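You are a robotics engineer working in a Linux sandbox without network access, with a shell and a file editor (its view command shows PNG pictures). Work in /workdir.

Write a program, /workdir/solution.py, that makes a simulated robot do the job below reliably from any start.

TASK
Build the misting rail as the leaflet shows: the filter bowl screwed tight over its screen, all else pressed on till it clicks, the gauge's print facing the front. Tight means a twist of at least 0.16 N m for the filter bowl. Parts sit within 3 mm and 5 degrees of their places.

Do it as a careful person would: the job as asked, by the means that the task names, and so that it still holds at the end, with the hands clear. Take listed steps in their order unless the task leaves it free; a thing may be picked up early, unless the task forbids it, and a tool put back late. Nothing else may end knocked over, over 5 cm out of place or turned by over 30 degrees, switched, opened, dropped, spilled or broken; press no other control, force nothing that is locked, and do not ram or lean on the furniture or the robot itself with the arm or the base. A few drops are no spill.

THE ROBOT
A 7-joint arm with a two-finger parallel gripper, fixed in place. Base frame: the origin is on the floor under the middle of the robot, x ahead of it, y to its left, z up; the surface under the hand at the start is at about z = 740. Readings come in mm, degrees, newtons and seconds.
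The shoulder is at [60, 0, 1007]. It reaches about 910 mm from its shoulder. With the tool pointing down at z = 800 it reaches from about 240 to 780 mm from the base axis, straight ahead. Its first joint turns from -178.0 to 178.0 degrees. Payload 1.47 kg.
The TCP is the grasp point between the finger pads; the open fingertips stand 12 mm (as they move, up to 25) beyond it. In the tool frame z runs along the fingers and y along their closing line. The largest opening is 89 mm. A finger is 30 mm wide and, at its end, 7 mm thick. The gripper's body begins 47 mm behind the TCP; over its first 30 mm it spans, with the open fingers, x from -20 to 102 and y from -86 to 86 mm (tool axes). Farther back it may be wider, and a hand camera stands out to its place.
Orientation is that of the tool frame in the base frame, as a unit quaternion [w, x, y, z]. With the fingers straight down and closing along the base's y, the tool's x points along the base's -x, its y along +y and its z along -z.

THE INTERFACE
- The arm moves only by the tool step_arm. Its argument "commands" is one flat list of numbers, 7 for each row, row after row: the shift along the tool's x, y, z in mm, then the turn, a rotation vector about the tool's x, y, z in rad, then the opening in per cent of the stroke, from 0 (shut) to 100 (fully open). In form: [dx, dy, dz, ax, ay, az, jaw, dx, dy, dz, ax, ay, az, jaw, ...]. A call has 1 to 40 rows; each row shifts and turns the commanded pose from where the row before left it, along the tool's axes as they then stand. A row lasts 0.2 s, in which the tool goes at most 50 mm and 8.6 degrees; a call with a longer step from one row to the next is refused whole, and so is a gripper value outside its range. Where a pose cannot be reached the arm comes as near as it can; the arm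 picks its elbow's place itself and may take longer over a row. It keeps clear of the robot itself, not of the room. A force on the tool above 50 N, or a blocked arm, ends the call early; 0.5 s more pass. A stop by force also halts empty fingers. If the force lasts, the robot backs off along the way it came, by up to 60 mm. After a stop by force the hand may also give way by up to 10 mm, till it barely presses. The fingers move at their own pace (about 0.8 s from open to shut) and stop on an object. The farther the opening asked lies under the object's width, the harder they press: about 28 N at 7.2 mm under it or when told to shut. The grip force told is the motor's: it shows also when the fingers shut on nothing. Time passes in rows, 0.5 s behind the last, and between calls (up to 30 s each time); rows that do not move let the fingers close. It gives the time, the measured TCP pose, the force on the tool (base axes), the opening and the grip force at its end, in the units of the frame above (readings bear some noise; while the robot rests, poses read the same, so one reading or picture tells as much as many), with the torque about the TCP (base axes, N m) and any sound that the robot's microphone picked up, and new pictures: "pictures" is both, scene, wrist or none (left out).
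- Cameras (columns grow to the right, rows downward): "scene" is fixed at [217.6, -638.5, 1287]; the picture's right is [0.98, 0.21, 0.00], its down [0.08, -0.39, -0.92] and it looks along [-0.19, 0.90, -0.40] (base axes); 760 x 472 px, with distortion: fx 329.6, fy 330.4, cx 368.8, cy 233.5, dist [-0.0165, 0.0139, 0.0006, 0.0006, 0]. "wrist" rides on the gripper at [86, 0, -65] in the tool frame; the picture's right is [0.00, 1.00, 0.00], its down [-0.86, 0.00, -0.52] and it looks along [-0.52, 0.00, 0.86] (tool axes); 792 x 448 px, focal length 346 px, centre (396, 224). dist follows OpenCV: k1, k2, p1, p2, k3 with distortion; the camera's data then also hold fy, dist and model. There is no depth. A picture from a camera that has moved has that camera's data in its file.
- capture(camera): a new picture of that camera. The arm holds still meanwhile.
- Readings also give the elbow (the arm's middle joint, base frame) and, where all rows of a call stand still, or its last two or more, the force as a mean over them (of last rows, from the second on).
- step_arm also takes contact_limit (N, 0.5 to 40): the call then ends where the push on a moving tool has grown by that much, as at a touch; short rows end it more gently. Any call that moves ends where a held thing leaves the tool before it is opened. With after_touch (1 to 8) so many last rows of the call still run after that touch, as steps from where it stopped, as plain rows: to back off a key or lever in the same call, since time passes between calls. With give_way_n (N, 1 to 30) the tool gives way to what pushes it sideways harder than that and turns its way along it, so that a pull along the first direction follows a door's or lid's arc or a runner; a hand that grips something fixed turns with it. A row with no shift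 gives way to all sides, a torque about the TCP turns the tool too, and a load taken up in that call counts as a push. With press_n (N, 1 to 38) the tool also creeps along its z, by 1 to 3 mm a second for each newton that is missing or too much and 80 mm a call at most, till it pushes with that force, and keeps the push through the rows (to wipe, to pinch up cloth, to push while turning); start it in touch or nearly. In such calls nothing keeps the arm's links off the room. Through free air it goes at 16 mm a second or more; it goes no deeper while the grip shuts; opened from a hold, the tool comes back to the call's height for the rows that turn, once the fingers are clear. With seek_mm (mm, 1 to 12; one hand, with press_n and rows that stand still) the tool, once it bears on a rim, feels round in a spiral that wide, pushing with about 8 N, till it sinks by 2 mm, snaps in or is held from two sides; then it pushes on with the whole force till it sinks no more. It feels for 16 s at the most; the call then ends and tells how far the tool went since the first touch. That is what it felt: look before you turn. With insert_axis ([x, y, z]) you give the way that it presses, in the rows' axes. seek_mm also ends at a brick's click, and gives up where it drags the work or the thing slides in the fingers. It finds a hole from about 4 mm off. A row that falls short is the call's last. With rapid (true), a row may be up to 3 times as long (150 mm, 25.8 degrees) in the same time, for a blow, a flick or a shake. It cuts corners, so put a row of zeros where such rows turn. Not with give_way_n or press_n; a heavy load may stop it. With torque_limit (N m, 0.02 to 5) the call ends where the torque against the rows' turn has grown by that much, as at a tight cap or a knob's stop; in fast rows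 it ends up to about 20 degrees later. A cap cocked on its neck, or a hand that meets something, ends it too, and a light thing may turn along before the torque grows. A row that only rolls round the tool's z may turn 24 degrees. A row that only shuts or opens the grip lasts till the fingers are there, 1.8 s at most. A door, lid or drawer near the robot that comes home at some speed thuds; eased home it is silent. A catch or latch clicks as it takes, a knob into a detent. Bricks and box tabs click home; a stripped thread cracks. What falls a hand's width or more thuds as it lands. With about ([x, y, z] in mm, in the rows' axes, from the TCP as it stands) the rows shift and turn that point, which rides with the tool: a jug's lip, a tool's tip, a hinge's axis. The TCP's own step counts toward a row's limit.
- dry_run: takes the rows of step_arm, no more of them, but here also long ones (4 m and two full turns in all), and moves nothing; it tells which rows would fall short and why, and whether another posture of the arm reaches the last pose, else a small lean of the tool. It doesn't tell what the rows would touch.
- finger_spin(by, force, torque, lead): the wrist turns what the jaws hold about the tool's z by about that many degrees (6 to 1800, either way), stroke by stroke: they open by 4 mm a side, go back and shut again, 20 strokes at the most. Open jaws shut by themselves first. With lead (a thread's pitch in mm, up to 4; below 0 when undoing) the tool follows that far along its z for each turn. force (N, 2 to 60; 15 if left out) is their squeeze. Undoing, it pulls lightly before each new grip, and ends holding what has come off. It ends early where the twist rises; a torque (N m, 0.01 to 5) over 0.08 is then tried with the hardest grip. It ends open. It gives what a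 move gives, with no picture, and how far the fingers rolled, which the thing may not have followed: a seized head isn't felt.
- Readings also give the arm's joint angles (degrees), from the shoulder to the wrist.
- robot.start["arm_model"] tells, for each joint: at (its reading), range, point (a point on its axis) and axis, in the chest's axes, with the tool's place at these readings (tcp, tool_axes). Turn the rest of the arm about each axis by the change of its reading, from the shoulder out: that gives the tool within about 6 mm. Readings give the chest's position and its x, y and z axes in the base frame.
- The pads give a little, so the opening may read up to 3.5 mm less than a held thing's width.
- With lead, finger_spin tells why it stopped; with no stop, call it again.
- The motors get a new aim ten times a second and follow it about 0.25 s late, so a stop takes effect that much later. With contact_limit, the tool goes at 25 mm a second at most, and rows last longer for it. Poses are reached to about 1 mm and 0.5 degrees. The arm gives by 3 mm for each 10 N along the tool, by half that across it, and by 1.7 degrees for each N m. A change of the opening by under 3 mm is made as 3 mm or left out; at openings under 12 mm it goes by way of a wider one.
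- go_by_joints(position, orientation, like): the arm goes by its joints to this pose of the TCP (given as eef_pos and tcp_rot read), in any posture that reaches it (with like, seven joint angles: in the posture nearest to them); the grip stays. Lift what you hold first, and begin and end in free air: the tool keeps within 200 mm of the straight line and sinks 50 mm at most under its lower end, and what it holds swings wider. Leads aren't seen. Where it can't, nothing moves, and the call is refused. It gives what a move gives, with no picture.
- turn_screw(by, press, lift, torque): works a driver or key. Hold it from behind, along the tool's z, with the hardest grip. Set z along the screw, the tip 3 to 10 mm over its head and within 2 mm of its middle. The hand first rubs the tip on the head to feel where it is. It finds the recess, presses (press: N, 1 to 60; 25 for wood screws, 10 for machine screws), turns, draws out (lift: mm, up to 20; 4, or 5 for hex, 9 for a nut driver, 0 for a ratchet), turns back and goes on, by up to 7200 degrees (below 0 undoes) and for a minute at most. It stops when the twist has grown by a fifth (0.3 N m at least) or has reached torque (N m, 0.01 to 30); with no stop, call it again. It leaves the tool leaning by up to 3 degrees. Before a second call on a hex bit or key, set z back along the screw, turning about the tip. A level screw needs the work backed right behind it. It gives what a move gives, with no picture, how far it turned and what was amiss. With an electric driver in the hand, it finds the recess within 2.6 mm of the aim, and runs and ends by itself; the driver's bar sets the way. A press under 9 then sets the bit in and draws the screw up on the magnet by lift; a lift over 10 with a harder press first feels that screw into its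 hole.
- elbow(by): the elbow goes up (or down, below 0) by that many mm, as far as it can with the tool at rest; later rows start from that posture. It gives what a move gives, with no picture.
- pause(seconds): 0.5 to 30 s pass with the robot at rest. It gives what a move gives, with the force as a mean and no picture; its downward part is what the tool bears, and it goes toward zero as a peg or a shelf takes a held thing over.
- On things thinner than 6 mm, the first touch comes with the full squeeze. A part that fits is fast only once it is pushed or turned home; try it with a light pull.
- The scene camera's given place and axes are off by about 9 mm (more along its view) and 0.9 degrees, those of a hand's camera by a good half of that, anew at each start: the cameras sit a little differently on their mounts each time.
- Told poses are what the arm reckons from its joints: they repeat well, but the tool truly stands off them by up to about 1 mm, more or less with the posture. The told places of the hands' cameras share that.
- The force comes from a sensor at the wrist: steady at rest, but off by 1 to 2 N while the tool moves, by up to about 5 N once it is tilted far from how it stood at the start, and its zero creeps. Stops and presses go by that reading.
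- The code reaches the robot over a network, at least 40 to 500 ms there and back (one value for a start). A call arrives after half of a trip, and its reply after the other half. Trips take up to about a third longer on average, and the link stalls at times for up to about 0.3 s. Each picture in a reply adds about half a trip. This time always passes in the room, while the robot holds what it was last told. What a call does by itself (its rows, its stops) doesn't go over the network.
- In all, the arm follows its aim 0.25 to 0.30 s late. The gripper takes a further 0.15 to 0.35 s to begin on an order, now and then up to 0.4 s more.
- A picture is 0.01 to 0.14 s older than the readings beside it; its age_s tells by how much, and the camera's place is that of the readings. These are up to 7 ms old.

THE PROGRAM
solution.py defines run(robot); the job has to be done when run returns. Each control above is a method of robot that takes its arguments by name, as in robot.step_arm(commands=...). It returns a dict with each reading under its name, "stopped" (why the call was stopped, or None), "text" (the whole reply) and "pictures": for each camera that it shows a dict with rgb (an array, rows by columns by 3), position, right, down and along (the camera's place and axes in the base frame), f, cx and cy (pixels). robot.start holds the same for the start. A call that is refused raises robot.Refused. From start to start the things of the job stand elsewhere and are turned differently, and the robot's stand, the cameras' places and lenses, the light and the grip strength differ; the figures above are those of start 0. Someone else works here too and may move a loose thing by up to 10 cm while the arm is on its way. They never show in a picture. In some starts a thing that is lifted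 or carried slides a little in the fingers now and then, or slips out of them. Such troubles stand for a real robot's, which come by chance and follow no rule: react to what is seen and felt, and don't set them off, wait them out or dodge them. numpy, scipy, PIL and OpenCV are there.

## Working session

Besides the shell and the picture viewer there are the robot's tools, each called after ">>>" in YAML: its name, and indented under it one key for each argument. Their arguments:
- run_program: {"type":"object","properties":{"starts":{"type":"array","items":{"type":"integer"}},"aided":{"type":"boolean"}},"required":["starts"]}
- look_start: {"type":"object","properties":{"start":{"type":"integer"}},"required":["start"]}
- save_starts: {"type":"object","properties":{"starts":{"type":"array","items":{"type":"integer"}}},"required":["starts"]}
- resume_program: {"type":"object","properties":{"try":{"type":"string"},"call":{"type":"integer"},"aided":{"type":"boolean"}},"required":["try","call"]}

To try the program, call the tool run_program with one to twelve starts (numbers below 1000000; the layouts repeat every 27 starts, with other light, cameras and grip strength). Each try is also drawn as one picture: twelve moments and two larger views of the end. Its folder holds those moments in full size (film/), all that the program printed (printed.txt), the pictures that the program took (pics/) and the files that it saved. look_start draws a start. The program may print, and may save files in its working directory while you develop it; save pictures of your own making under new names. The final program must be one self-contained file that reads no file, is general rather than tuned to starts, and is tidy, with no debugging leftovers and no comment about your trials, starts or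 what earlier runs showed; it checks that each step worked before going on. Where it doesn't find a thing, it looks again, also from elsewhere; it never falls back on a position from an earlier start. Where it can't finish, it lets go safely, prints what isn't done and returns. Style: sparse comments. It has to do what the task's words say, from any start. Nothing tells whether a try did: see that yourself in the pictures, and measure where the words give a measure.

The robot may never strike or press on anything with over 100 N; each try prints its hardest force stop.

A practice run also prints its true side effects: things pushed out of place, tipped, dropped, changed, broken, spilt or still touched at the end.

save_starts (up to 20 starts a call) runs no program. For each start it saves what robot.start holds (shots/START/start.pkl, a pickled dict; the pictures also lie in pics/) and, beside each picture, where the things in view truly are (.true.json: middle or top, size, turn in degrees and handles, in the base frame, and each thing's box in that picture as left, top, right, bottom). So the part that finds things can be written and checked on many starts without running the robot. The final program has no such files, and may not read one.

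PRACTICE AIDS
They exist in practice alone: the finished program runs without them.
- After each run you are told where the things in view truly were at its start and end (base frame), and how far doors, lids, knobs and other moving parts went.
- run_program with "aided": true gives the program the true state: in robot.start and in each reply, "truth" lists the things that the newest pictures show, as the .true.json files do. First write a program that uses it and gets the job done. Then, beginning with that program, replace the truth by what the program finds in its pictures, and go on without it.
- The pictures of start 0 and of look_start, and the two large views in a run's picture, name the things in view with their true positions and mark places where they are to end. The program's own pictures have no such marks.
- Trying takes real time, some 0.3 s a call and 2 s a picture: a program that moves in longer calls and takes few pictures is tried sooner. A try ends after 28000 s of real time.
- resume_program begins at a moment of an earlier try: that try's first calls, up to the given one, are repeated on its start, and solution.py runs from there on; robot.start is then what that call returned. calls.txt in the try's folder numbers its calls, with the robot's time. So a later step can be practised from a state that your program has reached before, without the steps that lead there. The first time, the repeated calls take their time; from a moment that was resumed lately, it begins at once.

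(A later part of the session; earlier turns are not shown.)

View /workdir/pics/m.png

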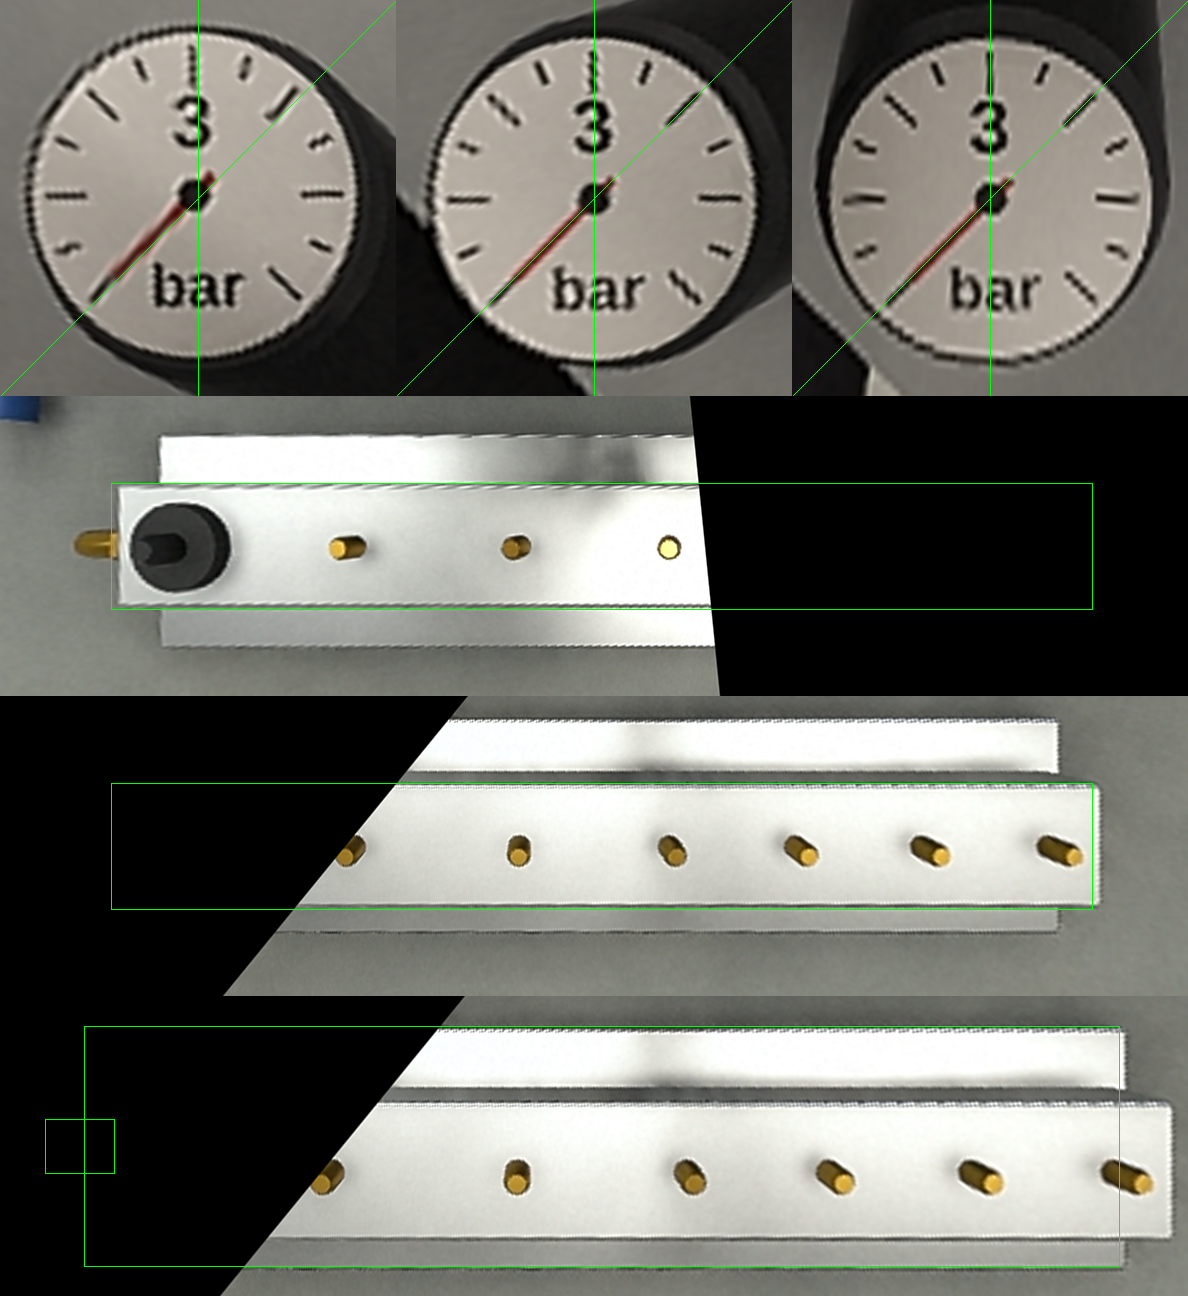

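```bash
cd /workdir && ls -la . src dev && cat src/1_shapes.py
```

```text
.:
total 72
drwxr-xr-x  9 agent agent  4096 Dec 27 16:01 .
drwxr-xr-x 22 root  root   4096 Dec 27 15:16 ..
drwxr-xr-x  2 agent agent  4096 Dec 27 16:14 dev
drwxr-xr-x  2 agent agent  4096 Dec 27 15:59 pics
drwxr-xr-x 50 agent agent  4096 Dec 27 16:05 runs
drwxr-xr-x 29 agent agent  4096 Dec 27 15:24 shots
-rw-r--r--  1 agent agent 34538 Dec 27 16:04 solution.py
drwxr-xr-x  2 agent agent  4096 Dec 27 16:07 src
drwxr-xr-x  3 agent agent  4096 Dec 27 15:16 start0
drwxr-xr-x  2 agent agent  4096 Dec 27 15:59 sv

dev:
total 132
drwxr-xr-x 2 agent agent  4096 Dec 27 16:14 .
drwxr-xr-x 9 agent agent  4096 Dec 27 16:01 ..
-rw-r--r-- 1 agent agent   736 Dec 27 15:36 P.pkl
-rw-r--r-- 1 agent agent  1179 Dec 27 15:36 P2.pkl
-rw-r--r-- 1 agent agent  2366 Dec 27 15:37 P3.pkl
-rw-r--r-- 1 agent agent  5210 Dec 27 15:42 base0.py
-rwxr-xr-x 1 agent agent   179 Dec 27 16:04 build.sh
-rw-r--r-- 1 agent agent  6685 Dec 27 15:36 cal.py
-rw-r--r-- 1 agent agent  1336 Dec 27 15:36 cal2.py
-rw-r--r-- 1 agent agent  2770 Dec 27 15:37 cal3.py
-rw-r--r-- 1 agent agent  1435 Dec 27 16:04 collect.py
-rw-r--r-- 1 agent agent  1521 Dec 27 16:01 env.py
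-rw-r--r-- 1 agent agent  1126 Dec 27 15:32 hand.py
-rw-r--r-- 1 agent agent   767 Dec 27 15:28 mont.py
-rw-r--r-- 1 agent agent   806 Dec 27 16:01 t1.py
-rw-r--r-- 1 agent agent  1848 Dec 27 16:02 t2.py
-rw-r--r-- 1 agent agent  1584 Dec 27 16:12 t3.py
-rw-r--r-- 1 agent agent   932 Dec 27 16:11 t4.py
-rw-r--r-- 1 agent agent  1328 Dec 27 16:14 t5.py
-rw-r--r-- 1 agent agent   989 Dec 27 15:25 tab.py
-rw-r--r-- 1 agent agent 43334 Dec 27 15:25 tab.txt

src:
total 64
drwxr-xr-x 2 agent agent  4096 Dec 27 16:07 .
drwxr-xr-x 9 agent agent  4096 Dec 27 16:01 ..
-rw-r--r-- 1 agent agent  9673 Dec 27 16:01 1_shapes.py
-rw-r--r-- 1 agent agent 12322 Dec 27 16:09 2_vision.py
-rw-r--r-- 1 agent agent 12151 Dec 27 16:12 3_finding.py
-rw-r--r-- 1 agent agent 12364 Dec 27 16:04 4_arm.py
"""Builds the misting rail. Lengths are in mm, angles in degrees, forces in N."""
import itertools

import cv2
import numpy as np
from scipy import ndimage
from scipy.optimize import least_squares
from scipy.spatial.transform import Rotation

BENCH = 740.0
RAIL_TOP = 776.0
PEG_FOOT = 755.0
UP = np.array([0.0, 0.0, 1.0])

# Along the manifold: the filter head, then the six spigots.
STATIONS = (-135.1, -80.0, -25.0, 25.0, 67.0, 109.0, 151.0)


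class Trouble(Exception):
    """A step did not work out; the message says how."""


def norm(v):
    return np.linalg.norm(v, axis=-1)


def unit(v):
    return v / np.maximum(norm(v), 1e-9)[..., None]


def heading(angle):
    a = np.radians(angle)
    return np.stack([np.cos(a), np.sin(a), 0.0 * a], -1)


def bearing(v):
    return np.degrees(np.arctan2(v[..., 1], v[..., 0]))


def wrap(angle):
    return (angle + 180.0) % 360.0 - 180.0


def turn(vector):
    return Rotation.from_rotvec(vector, degrees=True).as_matrix()


def turn_between(a, b):
    """The rotation vector from frame a to frame b, in a's axes."""
    return Rotation.from_matrix(a.T @ b).as_rotvec(degrees=True)


def frame(axis):
    """A frame with the given z axis; its x is as near to level as can be."""
    x = np.cross(UP, axis) if abs(axis[2]) < 0.99 else np.cross([0.0, 1.0, 0.0], axis)
    return np.column_stack([unit(x), np.cross(axis, unit(x)), axis])


class Shape:
    """A solid of revolution: rows of radius, height and the colour up to the next row."""

    def __init__(self, rows, bulk, grip=None, clear_from=np.inf, bore=0.0):
        self.profile = np.array([row[:2] for row in rows], float)
        self.colours = [row[2] for row in rows[:-1]]
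        self.bulk = bulk
        self.grip = grip
        self.clear_from = clear_from
        self.bore = bore
        self.radius, self.length = self.profile.max(0)

    def seen(self, points, eye):
        """Which points the solid itself does not hide from the eye."""
        steps = np.geomspace(0.5, 1.5 * max(self.length, 2 * self.radius), 18)
        ray = points[:, None] + unit(eye - points)[:, None] * steps[:, None]
        heights = self.profile[:, 1] + 1e-6 * np.arange(len(self.profile))
        wall = np.interp(ray[..., 2], heights, self.profile[:, 0], 0, 0)
        out = norm(ray[..., :2])
        return ~((out < wall - 0.12) & (out >= self.bore) & (ray[..., 2] < self.clear_from)).any(1)

    def outline(self, eye, spacing):
        """Points and tangents of the rims and silhouettes that show from the eye."""
        points, tangents = [], []
        rims = list(self.profile[self.profile[:, 0] > 0])
        if self.bore:
            rims.append((self.bore, self.clear_from))
        for r, z in rims:
            angles = np.linspace(0, 360, int(6.3 * r / spacing) + 4, endpoint=False)
            points.append(r * heading(angles) + z * UP)
            tangents.append(heading(angles + 90))
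        for (r0, z0), (r1, z1) in zip(self.profile, self.profile[1:]):
            if z1 - z0 < 2:
                continue
            graze = (r0 + (r1 - r0) / (z1 - z0) * (eye[2] - z0)) / max(norm(eye[:2]), 1e-6)
            if abs(graze) >= 1:
                continue
            share = np.linspace(0.08, 0.92, int((z1 - z0) / spacing) + 2)[:, None]
            for side in (-1, 1):
                out = heading(bearing(eye) + side * np.degrees(np.arccos(graze)))
                edge = out * (r1 - r0) + (z1 - z0) * UP
                points.append(out * r0 + z0 * UP + share * edge)
                tangents.append(np.tile(unit(edge), (len(share), 1)))
        points, tangents = np.vstack(points), np.vstack(tangents)
        shown = self.seen(points, eye)
        return points[shown], tangents[shown]

    def patches(self, eye):
        """For each colour, surface points that face the eye and the area that each shows."""
        found = {}
        out = heading(np.arange(0.0, 360.0, 30.0))
        for (r0, z0), (r1, z1), colour in zip(self.profile, self.profile[1:], self.colours):
            if colour is None:
                continue
            for share in (0.3, 0.7):
                r = r0 + share * (r1 - r0)
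                points = r * out + (z0 + share * (z1 - z0)) * UP
                area = r * ((out * (z1 - z0) - (r1 - r0) * UP) * unit(eye - points)).sum(1)
                found.setdefault(colour, []).append(np.column_stack([points, area]))
        for colour, rows in found.items():
            rows = np.vstack(rows)
            rows = rows[rows[:, 3] > 0]
            rows = rows[self.seen(rows[:, :3], eye)]
            if len(rows):
                yield colour, rows[:, :3], rows[:, 3]


def riser_shape(length, colour):
    rows = [(0, 0, 'dark'), (4.3, 0, colour), (8.45, 0, colour), (8.45, 13, None), (6.4, 13, colour),
            (6.4, length - 6.3, None), (7.9, length - 6.3, colour), (7.9, length, colour),
            (3.85, length, colour), (3.85, length + 9, None), (2.6, length + 12, None), (0, length + 12)]
    return Shape(rows, [(8.5, 0, length), (4, length, length + 12)], grip=(15.8, 13, length))


def nozzle_shape(colour):
    rows = [(0, 0, None), (4.3, 0, colour), (10, 0, colour), (10, 19, colour), (4.5, 24, None),
            (2.7, 24, None), (2.7, 27, None), (0, 27)]
    return Shape(rows, [(10, 0, 21), (5, 21, 27)], grip=(20, 0, 19))


# bulk: cylinders (radius, from, to) that enclose it; grip: the width and the stretch to hold.
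SHAPES = {
    'filter screen': Shape(
        [(0, 0, 'dark'), (5.5, 0, 'light'), (9.6, 0, 'grey'), (9.6, 34, 'light'), (5.5, 34, 'dark'), (0, 34)],
        [(9.6, 0, 34)], grip=(19.2, 0, 34)),
    'filter bowl': Shape(
        [(0, 0, None), (14.8, 0, 'dark'), (19.3, 0, 'dark'), (19.3, 14, None), (18, 14, 'glass'),
         (18, 48, None), (16.5, 53.5, None), (0, 54)],
        [(19.3, 0, 54)], grip=(37.5, 0, 49), clear_from=14, bore=14.8),
    'valve wheel': Shape(
        [(0, 0, 'dark'), (4.3, 0, 'red'), (8.8, 0, 'red'), (8.8, 14.5, 'red'), (16.3, 14.5, 'red'),
         (16.3, 23, 'red'), (14.2, 26, 'red'), (0, 26)],
        [(9, 0, 14.5), (16.5, 14.5, 26)], grip=(32.5, 14.5, 23.5)),
    'pressure gauge': Shape(
        [(0, 0, 'dark'), (4.3, 0, 'brass'), (10.2, 0, 'brass'), (10.2, 13.6, 'dark'), (20, 13.6, 'dark'),
         (20, 28.7, None), (17.9, 30, 'light'), (0, 30)],
        [(11, 0, 13.6), (20, 13.6, 30)], grip=(40, 13.6, 28.7)),
    'short riser': riser_shape(55, 'grey'),
    'long riser': riser_shape(95, 'dark'),
    'orange nozzle': nozzle_shape('orange'),
    'blue nozzle': nozzle_shape('blue'),
    'filter head': Shape(
        [(14.2, 0, 'dark'), (14.2, 7.8, 'dark'), (4.85, 7.8, 'dark'), (4.85, 17.7, None), (3, 21, None), (0, 21)],
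        [(14.2, 0, 8), (5, 8, 21)]),
    'spigot': Shape(
        [(3.85, 0, 'brass'), (3.85, 9, 'brass'), (2.57, 12, 'brass'), (0, 12)], [(4, 0, 12)]),
}


class Part:
    """A round part; foot is the middle of its lower end and rot's z its axis."""

    def __init__(self, kind, foot, rot):
        self.kind, self.foot, self.rot = kind, np.array(foot, float), rot
        self.shape = SHAPES[kind]

    @property
    def axis(self):
        return self.rot[:, 2]

    @property
    def middle(self):
        return self.foot + self.axis * self.shape.length / 2

    def carried(self, pos, rot):
        """This part, given in the frame (pos, rot), in that frame's parent."""
        return Part(self.kind, pos + rot @ self.foot, rot @ self.rot)

    def within(self, pos, rot):
        return Part(self.kind, (self.foot - pos) @ rot, rot.T @ self.rot)

    def nudged(self, shift, spin=(0.0, 0.0, 0.0)):
        rot = turn(spin) @ self.rot
        return Part(self.kind, self.middle + shift - rot[:, 2] * self.shape.length / 2, rot)

    def distance(self, points):
        offset = points - self.foot
        z = offset @ self.axis
        out = np.sqrt(np.maximum((offset * offset).sum(-1) - z * z, 0))
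        return np.min([np.maximum(out - r, np.maximum(low - z, z - high))
                       for r, low, high in self.shape.bulk], 0)


class Block:
    """A box, given by two corners in the frame (origin, rot)."""

    def __init__(self, origin, rot, low, high):
        self.origin, self.rot = origin, rot
        self.low, self.high = np.array(low, float), np.array(high, float)

    def distance(self, points):
        local = (points - self.origin) @ self.rot
        beyond = np.maximum(self.low - local, local - self.high)
        return norm(np.maximum(beyond, 0)) + np.minimum(beyond.max(-1), 0)

    def corners(self):
        return self.origin + np.array(list(itertools.product(*zip(self.low, self.high)))) @ self.rot.T


class Rail:
    """The manifold; its front is at -y when the filter head is at -x."""

    def __init__(self, x, y, yaw):
        self.pose = np.array([x, y, yaw])
        self.origin, self.rot = np.array([x, y, RAIL_TOP]), turn(yaw * UP)
        self.stations = [Part('spigot' if i else 'filter head', self.origin + s * self.rot[:, 0], self.rot)
                         for i, s in enumerate(STATIONS)]
        self.plate = Block(self.origin, self.rot, (-170, -40, -36), (175, 40, -30))
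        self.body = Block(self.origin, self.rot, (-161, -21, -36), (166, 21, 0))
        self.inlet = Block(self.origin, self.rot, (-183, -9, -26), (-160, 9, -6))
        self.solids = [self.plate, self.body, self.inlet] + self.stations


def resting(kind, spot, axis, floor=BENCH):
    """The part at rest with its middle over the spot."""
    shape = SHAPES[kind]
    low = min(z * axis[2] - r * norm(axis[:2]) for r, z in shape.profile)
    foot = np.array([*(spot[:2] - axis[:2] * shape.length / 2), floor - low])
    return Part(kind, foot, frame(axis))
```

```bash
cd /workdir && cat src/2_vision.py
```

```text
# Colours as log brightness, log red/green and log blue/green against the bench: mean, spread.
COLOURS = {
    'red': ((-0.4, 0.88, -0.04), (0.7, 0.42, 0.2)),
    'orange': ((-0.3, 0.6, -0.66), (0.7, 0.2, 0.3)),
    'blue': ((-0.4, -0.41, 0.52), (0.7, 0.26, 0.24)),
    'brass': ((-0.3, 0.17, -0.55), (1.2, 0.22, 0.42)),
    'wood': ((-0.15, 0.28, -0.45), (0.6, 0.13, 0.2)),
    'dark': ((-1.05, 0.0, 0.0), (0.55, 0.25, 0.25)),
    'light': ((0.3, 0.0, 0.0), (0.33, 0.15, 0.15)),
    'grey': ((-0.55, 0.0, 0.0), (0.4, 0.17, 0.17)),
    'glass': ((-0.15, -0.02, 0.04), (0.45, 0.12, 0.12)),
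}


def fingertip(opening):
    """How far the fingertips stand beyond the TCP."""
    return np.sqrt(54.7 ** 2 - (opening / 2 - 9.4) ** 2) - 30.04


def quaternion_frame(q):
    return Rotation.from_quat(np.roll(q, -1)).as_matrix()


class Camera:
    """What is learnt of the wrist camera: its mounting error and how the bench looks in it."""

    def __init__(self):
        self.mount = np.zeros(6)
        self.bench = np.full(3, 128.0)

    def balance(self, views):
        pixels = np.vstack([v.rgb[:290:4, ::4].reshape(-1, 3) for v in views]) + 8.0
        logs = np.log(pixels)
        centre = np.median(logs, 0)
        for _ in range(8):
            off = logs - centre
            near = (np.abs(off.mean(1)) < 0.3) & (np.ptp(off, axis=1) < 0.08)
            centre = np.median(logs[near], 0) if near.any() else centre
        self.bench = np.exp(centre)


class View:
    """One picture of the wrist camera."""

    def __init__(self, reply, camera):
        picture = reply['pictures']['wrist']
        self.camera, self.rgb = camera, picture['rgb']
        self.told_pos = np.array(picture['position'], float)
        u, _, vt = np.linalg.svd(np.column_stack([picture['right'], picture['down'], picture['along']]))
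        self.told_rot = u @ vt
        self.focal, self.centre = picture['f'], np.array([picture['cx'], picture['cy']]) - 0.5
        self.tool_pos, self.tool_rot = np.array(reply['eef_pos'], float), quaternion_frame(reply['tcp_rot'])
        self.opening = reply['gripper_width']
        self.size = np.array(self.rgb.shape[1::-1])
        self.maps = {}

    def pose(self, mount=None):
        mount = self.camera.mount if mount is None else mount
        return self.told_pos + self.told_rot @ mount[:3], self.told_rot @ turn(mount[3:])

    def project(self, points, mount=None):
        pos, rot = self.pose(mount)
        local = (points - pos) @ rot
        return self.focal * local[..., :2] / np.maximum(local[..., 2:], 1.0) + self.centre

    def rays(self, pixels):
        flat = (pixels - self.centre) / self.focal
        return np.concatenate([flat, np.ones_like(flat[..., :1])], -1) @ self.pose()[1].T

    def point_at(self, pixels, height):
        pos, rays = self.pose()[0], self.rays(pixels)
        return pos + rays * (height - pos[2]) / np.minimum(rays[..., 2:], -0.05)

    def scale(self, point):
        """Pixels for each mm at the point."""
        pos, rot = self.pose()
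        return self.focal / max((point - pos) @ rot[:, 2], 1.0)

    def shows(self, points, margin=6):
        """Which points are in the picture and not behind a finger."""
        pixels = self.project(points)
        shown = ((pixels > margin) & (pixels < self.size - margin)).all(-1)
        eye = (self.pose()[0] - self.tool_pos) @ self.tool_rot
        local = (points - self.tool_pos) @ self.tool_rot
        tip = fingertip(self.opening)
        for x in (17, 8, 0, -8, -17):
            share = (eye[0] - x) / np.maximum(eye[0] - local[..., 0], 1e-3)
            y, z = np.abs(eye[1] + share * (local[..., 1] - eye[1])), eye[2] + share * (local[..., 2] - eye[2])
            beside = y - self.opening / 2
            shown &= ~((share < 1) & (z < tip + 3) & (beside > -1.5) & (beside < 11 + 0.45 * (tip - z))
                       & (np.abs(local[..., 1]) > self.opening / 2 + 2.5))
        return shown

    def map(self, name):
        if name not in self.maps:
            self.maps[name] = self.make_map(name).astype(np.float32)
        return self.maps[name]

    def make_map(self, name):
        if name == 'smooth':
            return cv2.GaussianBlur(np.sqrt((self.rgb + 4.0) / self.camera.bench) * 190, (0, 0), 0.7)
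        if name == 'tone':
            ratio = (cv2.GaussianBlur(self.rgb.astype(np.float32), (0, 0), 0.6) + 8) / self.camera.bench
            red, green, blue = np.log(ratio).transpose(2, 0, 1)
            return np.dstack([np.log(ratio.mean(2)), red - green, blue - green])
        if name == 'edge':
            # Edge strength from 0 to 1, as a vector at twice the edge normal's angle.
            dx, dy = (cv2.Sobel(self.map('smooth'), -1, *d) / 8 for d in ((1, 0), (0, 1)))
            double = np.dstack([(dx * dx - dy * dy).sum(2), 2 * (dx * dy).sum(2)])
            power = norm(double)[..., None]
            return double / (power + 1e-6) * np.sqrt(power) / (np.sqrt(power) + 7)
        if name == 'contrast':
            # The tone against that of the wider surroundings.
            small = np.clip(cv2.resize(self.map('tone'), None, fx=0.25, fy=0.25) * 70 + 160, 0, 255)
            around = cv2.resize(cv2.medianBlur(small.astype(np.uint8), 31), tuple(self.size))
            return self.map('tone') - (around - 159.5) / 70
        if name == 'odd':
            return np.clip(norm(self.map('contrast') / np.float32([0.6, 0.4, 0.4])) * 1.2 - 0.2, 0, 1)
        if name == 'tinted':
            return norm(self.map('contrast')[..., 1:]) > 0.2
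        if name == 'plain':
            return norm(self.map('tone') / np.float32([0.45, 0.1, 0.1])) < 1
        if name == 'speck':
            yellow = cv2.GaussianBlur(self.map('tone') @ np.float32([0, 1, -1]), (0, 0), 1)
            speck = cv2.morphologyEx(yellow, cv2.MORPH_TOPHAT, np.ones((15, 15)))
            return cv2.dilate(np.clip(speck * 5 - 0.2, 0, 1), np.ones((7, 7)))
        mean, spread = COLOURS[name]
        off = (self.map('tone') - np.float32(mean)) / np.float32(spread)
        if name in ('dark', 'light'):
            off[..., 0] *= off[..., 0] * mean[0] < 0
        return 1 / (1 + (off * off).sum(2) ** 2 / 2)

    def sample(self, name, pixels):
        at = np.clip(np.rint(pixels), 0, self.size - 1).astype(int)
        return (self.map(name) if isinstance(name, str) else name)[at[..., 1], at[..., 0]]

    def normals(self, points, tangents):
        pixels = self.project(points)
        along = unit(self.project(points + 0.1 * tangents) - pixels)
        return pixels, along[:, ::-1] * [-1, 1]

    def edge_offsets(self, pixels, normals, reach):
        """How far along each normal the likeliest edge lies, and its strength."""
        steps = np.arange(-reach - 1, reach + 1.01, 0.25)
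        at = (pixels[:, None] + normals[:, None] * steps[:, None]).astype(np.float32)
        lines = cv2.remap(self.map('smooth'), at[..., 0], at[..., 1], cv2.INTER_CUBIC)
        slope, steps = norm(lines[:, 4:] - lines[:, :-4]), steps[2:-2]
        peak = (slope[:, 1:-1] >= slope[:, :-2]) & (slope[:, 1:-1] > slope[:, 2:])
        merit = np.minimum(slope[:, 1:-1], 25) * peak * np.exp(-(steps[1:-1] / reach) ** 2)
        best, rows = merit.argmax(1) + 1, np.arange(len(pixels))
        a, b, c = (slope[rows, best + k] for k in (-1, 0, 1))
        offsets = steps[best] + 0.125 * np.clip((a - c) / np.minimum(a - 2 * b + c, -1e-6), -1, 1)
        return offsets, b * (merit.max(1) > 0)


def unhidden(view, points, screens):
    shown = view.shows(points)
    if screens and len(points):
        eye = view.pose()[0]
        ray = points[:, None] + unit(eye - points)[:, None] * np.arange(4.0, min(norm(eye - points[0]), 220), 6)[:, None]
        for solid in screens:
            shown &= (solid.distance(ray) > 0.5).all(1)
    return shown


def outline(view, part, screens=(), pixels_apart=3.0):
    """The part's edges that the view shows, in the part's frame, and their share of all."""
    eye = (view.pose()[0] - part.foot) @ part.rot
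    spacing = max(pixels_apart / view.scale(part.middle), part.shape.radius / 8)
    points, tangents = part.shape.outline(eye, spacing)
    shown = unhidden(view, part.foot + points @ part.rot.T, screens)
    return points[shown], tangents[shown], shown.mean()


def match(view, part, reach=0.0, screens=()):
    """How well the part fits the picture (0 to 1) at the best shift within reach, and that shift."""
    points, tangents, share = outline(view, part, screens)
    if share < 0.45 or len(points) < 8:
        return None, np.zeros(2)
    pixels, normals = view.normals(part.foot + points @ part.rot.T, tangents @ part.rot.T)
    double = np.column_stack([normals[:, 0] ** 2 - normals[:, 1] ** 2, 2 * normals[:, 0] * normals[:, 1]])
    patches = []
    for colour, spots, area in part.shape.patches((view.pose()[0] - part.foot) @ part.rot):
        spots = part.foot + spots @ part.rot.T
        shown = unhidden(view, spots, screens)
        if shown.any():
            weight = area[shown] / np.sqrt(area[shown].sum())
            patches.append((colour, view.project(spots[shown]), weight))
    total = sum(weight.sum() for _, _, weight in patches) + 1e-6

    # Every side of the part has to find its edges.
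    sides = np.maximum((pixels - pixels.mean(0)) @ heading(np.arange(0.0, 360.0, 60.0))[:, :2].T, 0) + 1e-3
    sides /= sides.sum(0)

    def merit(shifts):
        edges = (view.sample('edge', pixels + shifts[:, None]) * double).sum(2)
        edges = 0.7 * edges.mean(1) + 0.3 * (edges @ sides).min(1)
        colours = sum(view.sample(c, at + shifts[:, None]) @ weight for c, at, weight in patches) / total
        return np.sqrt(np.maximum(edges, 1e-3) * np.maximum(colours, 1e-3))

    best, reach = np.zeros(2), reach * view.scale(part.middle)
    step = max(1.0, reach / 7)
    while True:
        line = np.arange(-round(reach / step), round(reach / step) + 1) * step
        shifts = best + np.stack(np.meshgrid(line, line), -1).reshape(-1, 2)
        merits = merit(shifts)
        best = shifts[merits.argmax()]
        if step <= 1:
            return float(merits.max()), best
        reach, step = step, max(1.0, step / 3)


def slid(view, part, shift):
    """The part moved on its level by a shift in the picture."""
    return part.nudged(view.point_at(view.project(part.middle) + shift, part.middle[2]) - part.middle)


def fit(views, model, spread, reaches=(4, 3, 2, 1.5), screens=()):
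    """Fits the edges of model(x) = (parts, camera mount) to the views; x is about 0 +- spread."""
    spread = np.array(spread, float)
    x = np.zeros(len(spread))
    for reach in reaches:
        parts, mount = model(x)
        varied = [model(x + step) for step in 0.01 * np.eye(len(x))]
        slopes, offsets, weights = [], [], []
        for view, (i, part) in itertools.product(views, enumerate(parts)):
            points, tangents, _ = outline(view, part, screens, 2.0)
            if len(points) < 5:
                continue
            world = part.foot + points @ part.rot.T
            normals = view.normals(world, tangents @ part.rot.T)[1]
            pixels = view.project(world, mount)
            offset, strength = view.edge_offsets(pixels, normals, reach)
            moved = [view.project(p[i].foot + points @ p[i].rot.T, m) for p, m in varied]
            slopes.append(((np.array(moved) - pixels) * normals).sum(2).T / 0.01)
            offsets.append(offset)
            weights.append(np.clip((strength - 3) / 12, 0, 1))
        if not slopes:
            break
        slopes, offsets, weights = np.vstack(slopes), np.concatenate(offsets), np.concatenate(weights)
        prior, step = 4 / spread ** 2, np.zeros(len(x))
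        for _ in range(5):
            robust = weights / (1 + ((offsets - slopes @ step) * 3 / reach) ** 2)
            step = np.linalg.solve(slopes.T @ (slopes * robust[:, None]) + np.diag(prior),
                                   slopes.T @ (robust * offsets) - prior * x)
        x += step
    return x


def settle(views, part, screens=(), reaches=(4, 3, 2, 1.5)):
    """Refines the place and heading of a part that is at rest."""
    def model(x):
        return [part.nudged([x[0], x[1], 0.0], x[2] * UP)], None
    spin = 15 if abs(part.axis[2]) < 0.9 else 1e-3
    return model(fit(views, model, (6, 6, spin), reaches, screens))[0][0]
```

```bash
cd /workdir && cat src/3_finding.py
```

```text
class Ground:
    """Views merged into maps of a level plane."""

    CELL, REACH = 3.0, 960.0

    def __init__(self, views, height, screens=()):
        line = np.arange(-self.REACH, self.REACH, self.CELL)
        self.points = np.stack([*np.meshgrid(line, line, indexing='ij'), np.full((len(line),) * 2, height)], -1)
        flat = self.points.reshape(-1, 3)
        inside = np.flatnonzero((norm(flat[:, :2]) < self.REACH) & (norm(flat[:, :2]) > 240))
        self.lookups, count = [], np.zeros(len(flat))
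        for view in views:
            pixels = view.project(flat[inside])
            near = ((pixels > 0) & (pixels < view.size)).all(1) & (norm(flat[inside] - view.pose()[0]) < 800)
            cells, pixels = inside[near], pixels[near]
            shown = view.shows(flat[cells]) & (view.sample(silhouette(view, screens), pixels) == 0)
            self.lookups.append((view, cells[shown], pixels[shown].astype(np.float32)))
            count[cells[shown]] += 1
        self.count = count.reshape(self.points.shape[:2])

    def merged(self, name):
        total = np.zeros(self.count.size, np.float32)
        for view, cells, pixels in self.lookups:
            total[cells] += view.sample(name, pixels)
        return total.reshape(self.count.shape) / np.maximum(self.count, 1)

    def blobs(self, level, size, least, most):
        """The middles of the strongest blobs of about that size."""
        spread = size / self.CELL / 3
        response = cv2.GaussianBlur(level, (0, 0), spread) - cv2.GaussianBlur(level, (0, 0), 2.5 * spread)
        peaks = (response == ndimage.maximum_filter(response, 5)) & (response > least)
        return self.points[peaks][np.argsort(-response[peaks])[:most]]


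def silhouette(view, blocks):
    mask = np.zeros(view.size[::-1], np.uint8)
    pos, rot = view.pose()
    for block in blocks:
        corners = block.corners()
        points = np.vstack([np.linspace(a, b, 6) for a, b in itertools.combinations(corners, 2)])
        points = points[(points - pos) @ rot[:, 2] > 30]
        if len(points) > 2:
            cv2.fillConvexPoly(mask, cv2.convexHull(np.int32(view.project(points))), 1)
    return mask


def find_leaflets(views):
    """The standing leaflets, from printed features that two views share."""
    sift, features, points = cv2.SIFT_create(contrastThreshold=0.02), [], [np.zeros((0, 3))]
    for view in views:
        keys, codes = sift.detectAndCompute(np.clip(view.map('smooth').mean(2), 0, 255).astype(np.uint8), None)
        if len(keys) > 2:
            features.append((view.pose()[0], unit(view.rays(np.array([k.pt for k in keys]))), codes))
    for (a, rays_a, codes_a), (b, rays_b, codes_b) in itertools.combinations(features, 2):
        if not 60 < norm(a - b) < 330:
            continue
        pairs = np.array([(m.queryIdx, m.trainIdx) for m, n in cv2.BFMatcher().knnMatch(codes_a, codes_b, k=2)
                          if m.distance < 0.75 * n.distance], int).reshape(-1, 2)
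        ray_a, ray_b = rays_a[pairs[:, 0]], rays_b[pairs[:, 1]]
        across = np.cross(ray_a, ray_b)
        square = (across * across).sum(1) + 1e-9
        on_a = a + ray_a * ((np.cross(b - a, ray_b) * across).sum(1) / square)[:, None]
        on_b = b + ray_b * ((np.cross(b - a, ray_a) * across).sum(1) / square)[:, None]
        points.append((on_a + on_b)[(norm(on_a - on_b) < 8) & (square > 0.02)] / 2)
    points = np.vstack(points)
    points = points[(points[:, 2] > BENCH + 10) & (points[:, 2] < BENCH + 280) & (norm(points[:, :2]) < 1250)]
    points = np.unique(np.round(points / 8), axis=0) * 8

    leaflets = []
    while len(points) > 25 and len(leaflets) < 3:
        best = (0,)
        for yaw in range(0, 360, 2):
            rot = turn(yaw * UP) @ turn([-27.0, 0.0, 0.0])
            local = (points - BENCH * UP) @ rot
            votes, xs, ys = np.histogram2d(local[:, 0], local[:, 1], (np.arange(-1300, 1300, 20), np.arange(200, 1300, 4)))
            votes = cv2.boxFilter(votes, -1, (5, 21), normalize=False, borderType=cv2.BORDER_CONSTANT)
            i, j = np.unravel_index(votes.argmax(), votes.shape)
            if votes[i, j] > best[0]:
                best = votes[i, j], rot, local, (abs(local[:, 0] - xs[i] - 10) < 215) & (abs(local[:, 1] - ys[j] - 2) < 12)
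        if best[0] < 25:
            break
        _, rot, local, on = best
        slope = np.polyfit(local[on, 0], local[on, 1], 1)[0]
        rot = turn(np.degrees(slope) / rot[2, 2] * UP) @ rot
        local = (points - BENCH * UP) @ rot
        left, right = np.percentile(local[on, 0], (0.5, 99.5))
        half = 210 + max(420 - (right - left), 0) / 2
        face = np.median(local[on, 1])
        origin = BENCH * UP + rot @ [(left + right) / 2, face, -face * rot[2, 1] / rot[2, 2]]
        leaflet = Block(origin, rot, (-half, -3, 0), (half, 12, 300))
        stand = Block(origin, turn(bearing(rot[:, 0]) * UP), (-half, 50, 0), (half, 195, 100))
        if np.ptp(points[on, 2]) > 70 and right - left > 150:
            leaflets.append((leaflet, stand))
        points = points[leaflet.distance(points) > 40]
    return [block for pair in leaflets for block in pair]


def find_rail(views, leaflets):
    """The manifold, roughly: a dark head with a row of brass specks."""
    ground = Ground(views, RAIL_TOP + 7, leaflets)
    yaws, along = np.arange(0.0, 360.0, 1.5), np.array(STATIONS[1:]) - STATIONS[0]
    along = np.r_[along, along - 21]
    best = (0.0,)
    for head in ground.blobs(ground.merged('odd') * ground.merged('dark'), 26, 0.03, 25):
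        spots = head + heading(yaws)[:, None] * along[:, None]
        total, count = np.zeros(spots.shape[:2]), np.full(spots.shape[:2], 0.5)
        for view in views:
            shown = view.shows(spots)
            total += shown * view.sample('speck', view.project(spots))
            count += shown
        mean = total / count
        merit = np.sqrt((mean[:, :6] - mean[:, 6:]).clip(0)).mean(1) ** 2
        if merit.max() > best[0]:
            best = merit.max(), head, yaws[merit.argmax()]
    if best[0] < 0.2:
        return None
    return Rail(*(best[1] - STATIONS[0] * heading(best[2]))[:2], best[2])


def align_rail(views, rail, reach, calibrate=False):
    """Refines the manifold's pose from its stations, and with it the camera's mounting if asked."""
    camera = views[0].camera
    spread = np.array([8, 8, 3] + ([6, 6, 6, 0.8, 0.8, 0.8] if calibrate else []))
    for search in (reach, 4):
        start, mount = rail.pose, camera.mount.copy()

        def unpack(x):
            return Rail(*(start + x[:3])), mount + (x[3:] if calibrate else 0)

        sights = []
        for view, (i, station) in itertools.product(views, enumerate(rail.stations)):
            merit, shift = match(view, station, search)
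            if merit and merit > 0.3:
                sights.append((view, i, view.project(station.middle) + shift, merit))
        if len(sights) < len(spread) or len({sight[1] for sight in sights}) < 3:
            return None

        def errors(x):
            trial, eye = unpack(x)
            return np.concatenate([merit * (view.project(trial.stations[i].middle, eye) - pixel)
                                   for view, i, pixel, merit in sights] + [0.3 * x / spread])

        x = np.zeros(len(spread))
        for scale in (3.0, 0.7):
            x = least_squares(errors, x, loss='soft_l1' if scale > 1 else 'cauchy', f_scale=scale).x
        rail, camera.mount = unpack(x)
    start, mount = rail.pose, camera.mount.copy()

    def model(x):
        trial, eye = unpack(x)
        return trial.stations, eye

    rail, camera.mount = unpack(fit(views, model, spread, (3, 2, 1.5)))
    return rail


def nearest_views(views, part, screens, count):
    points = np.linspace(part.foot, part.foot + part.axis * part.shape.length, 4) + 4 * UP
    ranked = sorted(views, key=lambda view: norm(view.pose()[0] - part.middle))
    return list(itertools.islice((v for v in ranked if v.shows(points, 20).all()
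                                  and unhidden(v, points, screens).mean() > 0.7), count))


def rate(views, part, screens=(), slack=1.5):
    merits = [match(view, part, slack, screens)[0] for view in views]
    merits = [merit for merit in merits if merit is not None]
    return np.mean(merits) if merits else 0.0


def rests(kind, spot, unusual):
    """The ways in which a part may rest; the kit comes in the usual ones."""
    upright = [resting(kind, spot, UP)]
    lying = [resting(kind, spot, heading(yaw)) for yaw in np.arange(0.0, 360.0, 10 if 'riser' in kind else 20)]
    if unusual:
        overturned = [] if 'riser' in kind or 'nozzle' in kind or 'screen' in kind else [resting(kind, spot, -UP)]
        return upright + lying + overturned
    return lying if 'nozzle' in kind else upright + lying if 'bowl' in kind else [] if 'riser' in kind else upright


def best_rest(views, poses, reach, screens):
    """The pose that fits the views best once it is shifted and refined, and its merit."""
    views = nearest_views(views, poses[0], screens, 4) if poses else []
    if not views:
        return 0.0, None
    tries = []
    for view, pose in itertools.product(views[:2], poses):
        merit, shift = match(view, pose, reach)
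        if merit and merit > 0.25:
            tries.append((merit, slid(view, pose, shift)))
    tries = [part for _, part in sorted(tries, key=lambda t: -t[0])[:12]]
    tries.sort(key=lambda part: -rate(views, part, slack=2.5))
    found = [settle(views, part, reaches=(4, 3, 2)) for part in tries[:3]]
    return max(((rate(views, part, screens), part) for part in found), key=lambda f: f[0], default=(0.0, None))


def find_strip(ground):
    """The wooden strip with the risers' pegs."""
    wood = cv2.morphologyEx(np.uint8(ground.merged('wood') > 0.3), cv2.MORPH_CLOSE, np.ones((7, 7)))
    labels, count = ndimage.label(cv2.morphologyEx(wood, cv2.MORPH_OPEN, np.ones((3, 3))))
    strips = []
    for label in range(1, count + 1):
        cells = ground.points[labels == label, :2].astype(np.float32)
        centre, (long, wide), yaw = cv2.minAreaRect(cells)
        if wide > long:
            long, wide, yaw = wide, long, yaw + 90
        if abs(long - 182) < 22 and abs(wide - 52) < 16:
            strips.append(Block(np.array([*centre, BENCH]), turn(yaw * UP), (-92, -27, 0), (92, 27, 15)))
    return min(strips, key=lambda strip: norm(strip.origin), default=None)


def find_parts(views, kinds, centre, radius, blocks, known=(), unusual=False):
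    """Candidates (merit, part) of these kinds that stand apart from what is known, best first."""
    ground = Ground(views, BENCH + 12, blocks)
    screens = [*blocks, *known]
    found = []
    strip = find_strip(ground) if any('riser' in kind for kind in kinds) else None
    if strip:
        for along, kind in itertools.product((-66, -22, 22, 66), kinds):
            if 'riser' in kind:
                peg = resting(kind, strip.origin + along * strip.rot[:, 0], UP, PEG_FOOT)
                found.append(best_rest(views, [peg], 12, screens))
    colours = {colour: ground.merged(colour) for colour in ('red', 'orange', 'blue')}
    tinted, plain = ground.merged('tinted'), ground.merged('plain')
    for spot in ground.blobs(ground.merged('odd') * (ground.count >= min(2, len(views))), 22, 0.06, 60):
        if norm(spot - centre) > radius or any(solid.distance(spot) < 4 for solid in screens + ([strip] if strip else [])):
            continue
        away = norm(ground.points - spot)
        near, around = away < 10, (away > 30) & (away < 55) & (ground.count > 0)
        alone = around.any() and plain[around].mean() > 0.5
        for kind in kinds:
            colour = next((c for c in colours if c in SHAPES[kind].colours), None)
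            if colours[colour][near].mean() > 0.2 if colour else alone and tinted[near].mean() < 0.5:
                found.append(best_rest(views, rests(kind, spot, unusual), 6 + 0.35 * SHAPES[kind].length, screens))
    found = [(merit, part) for merit, part in found
             if part and all(solid.distance(part.middle) > 3 for solid in screens)]
    return sorted(found, key=lambda f: -f[0]), strip
```

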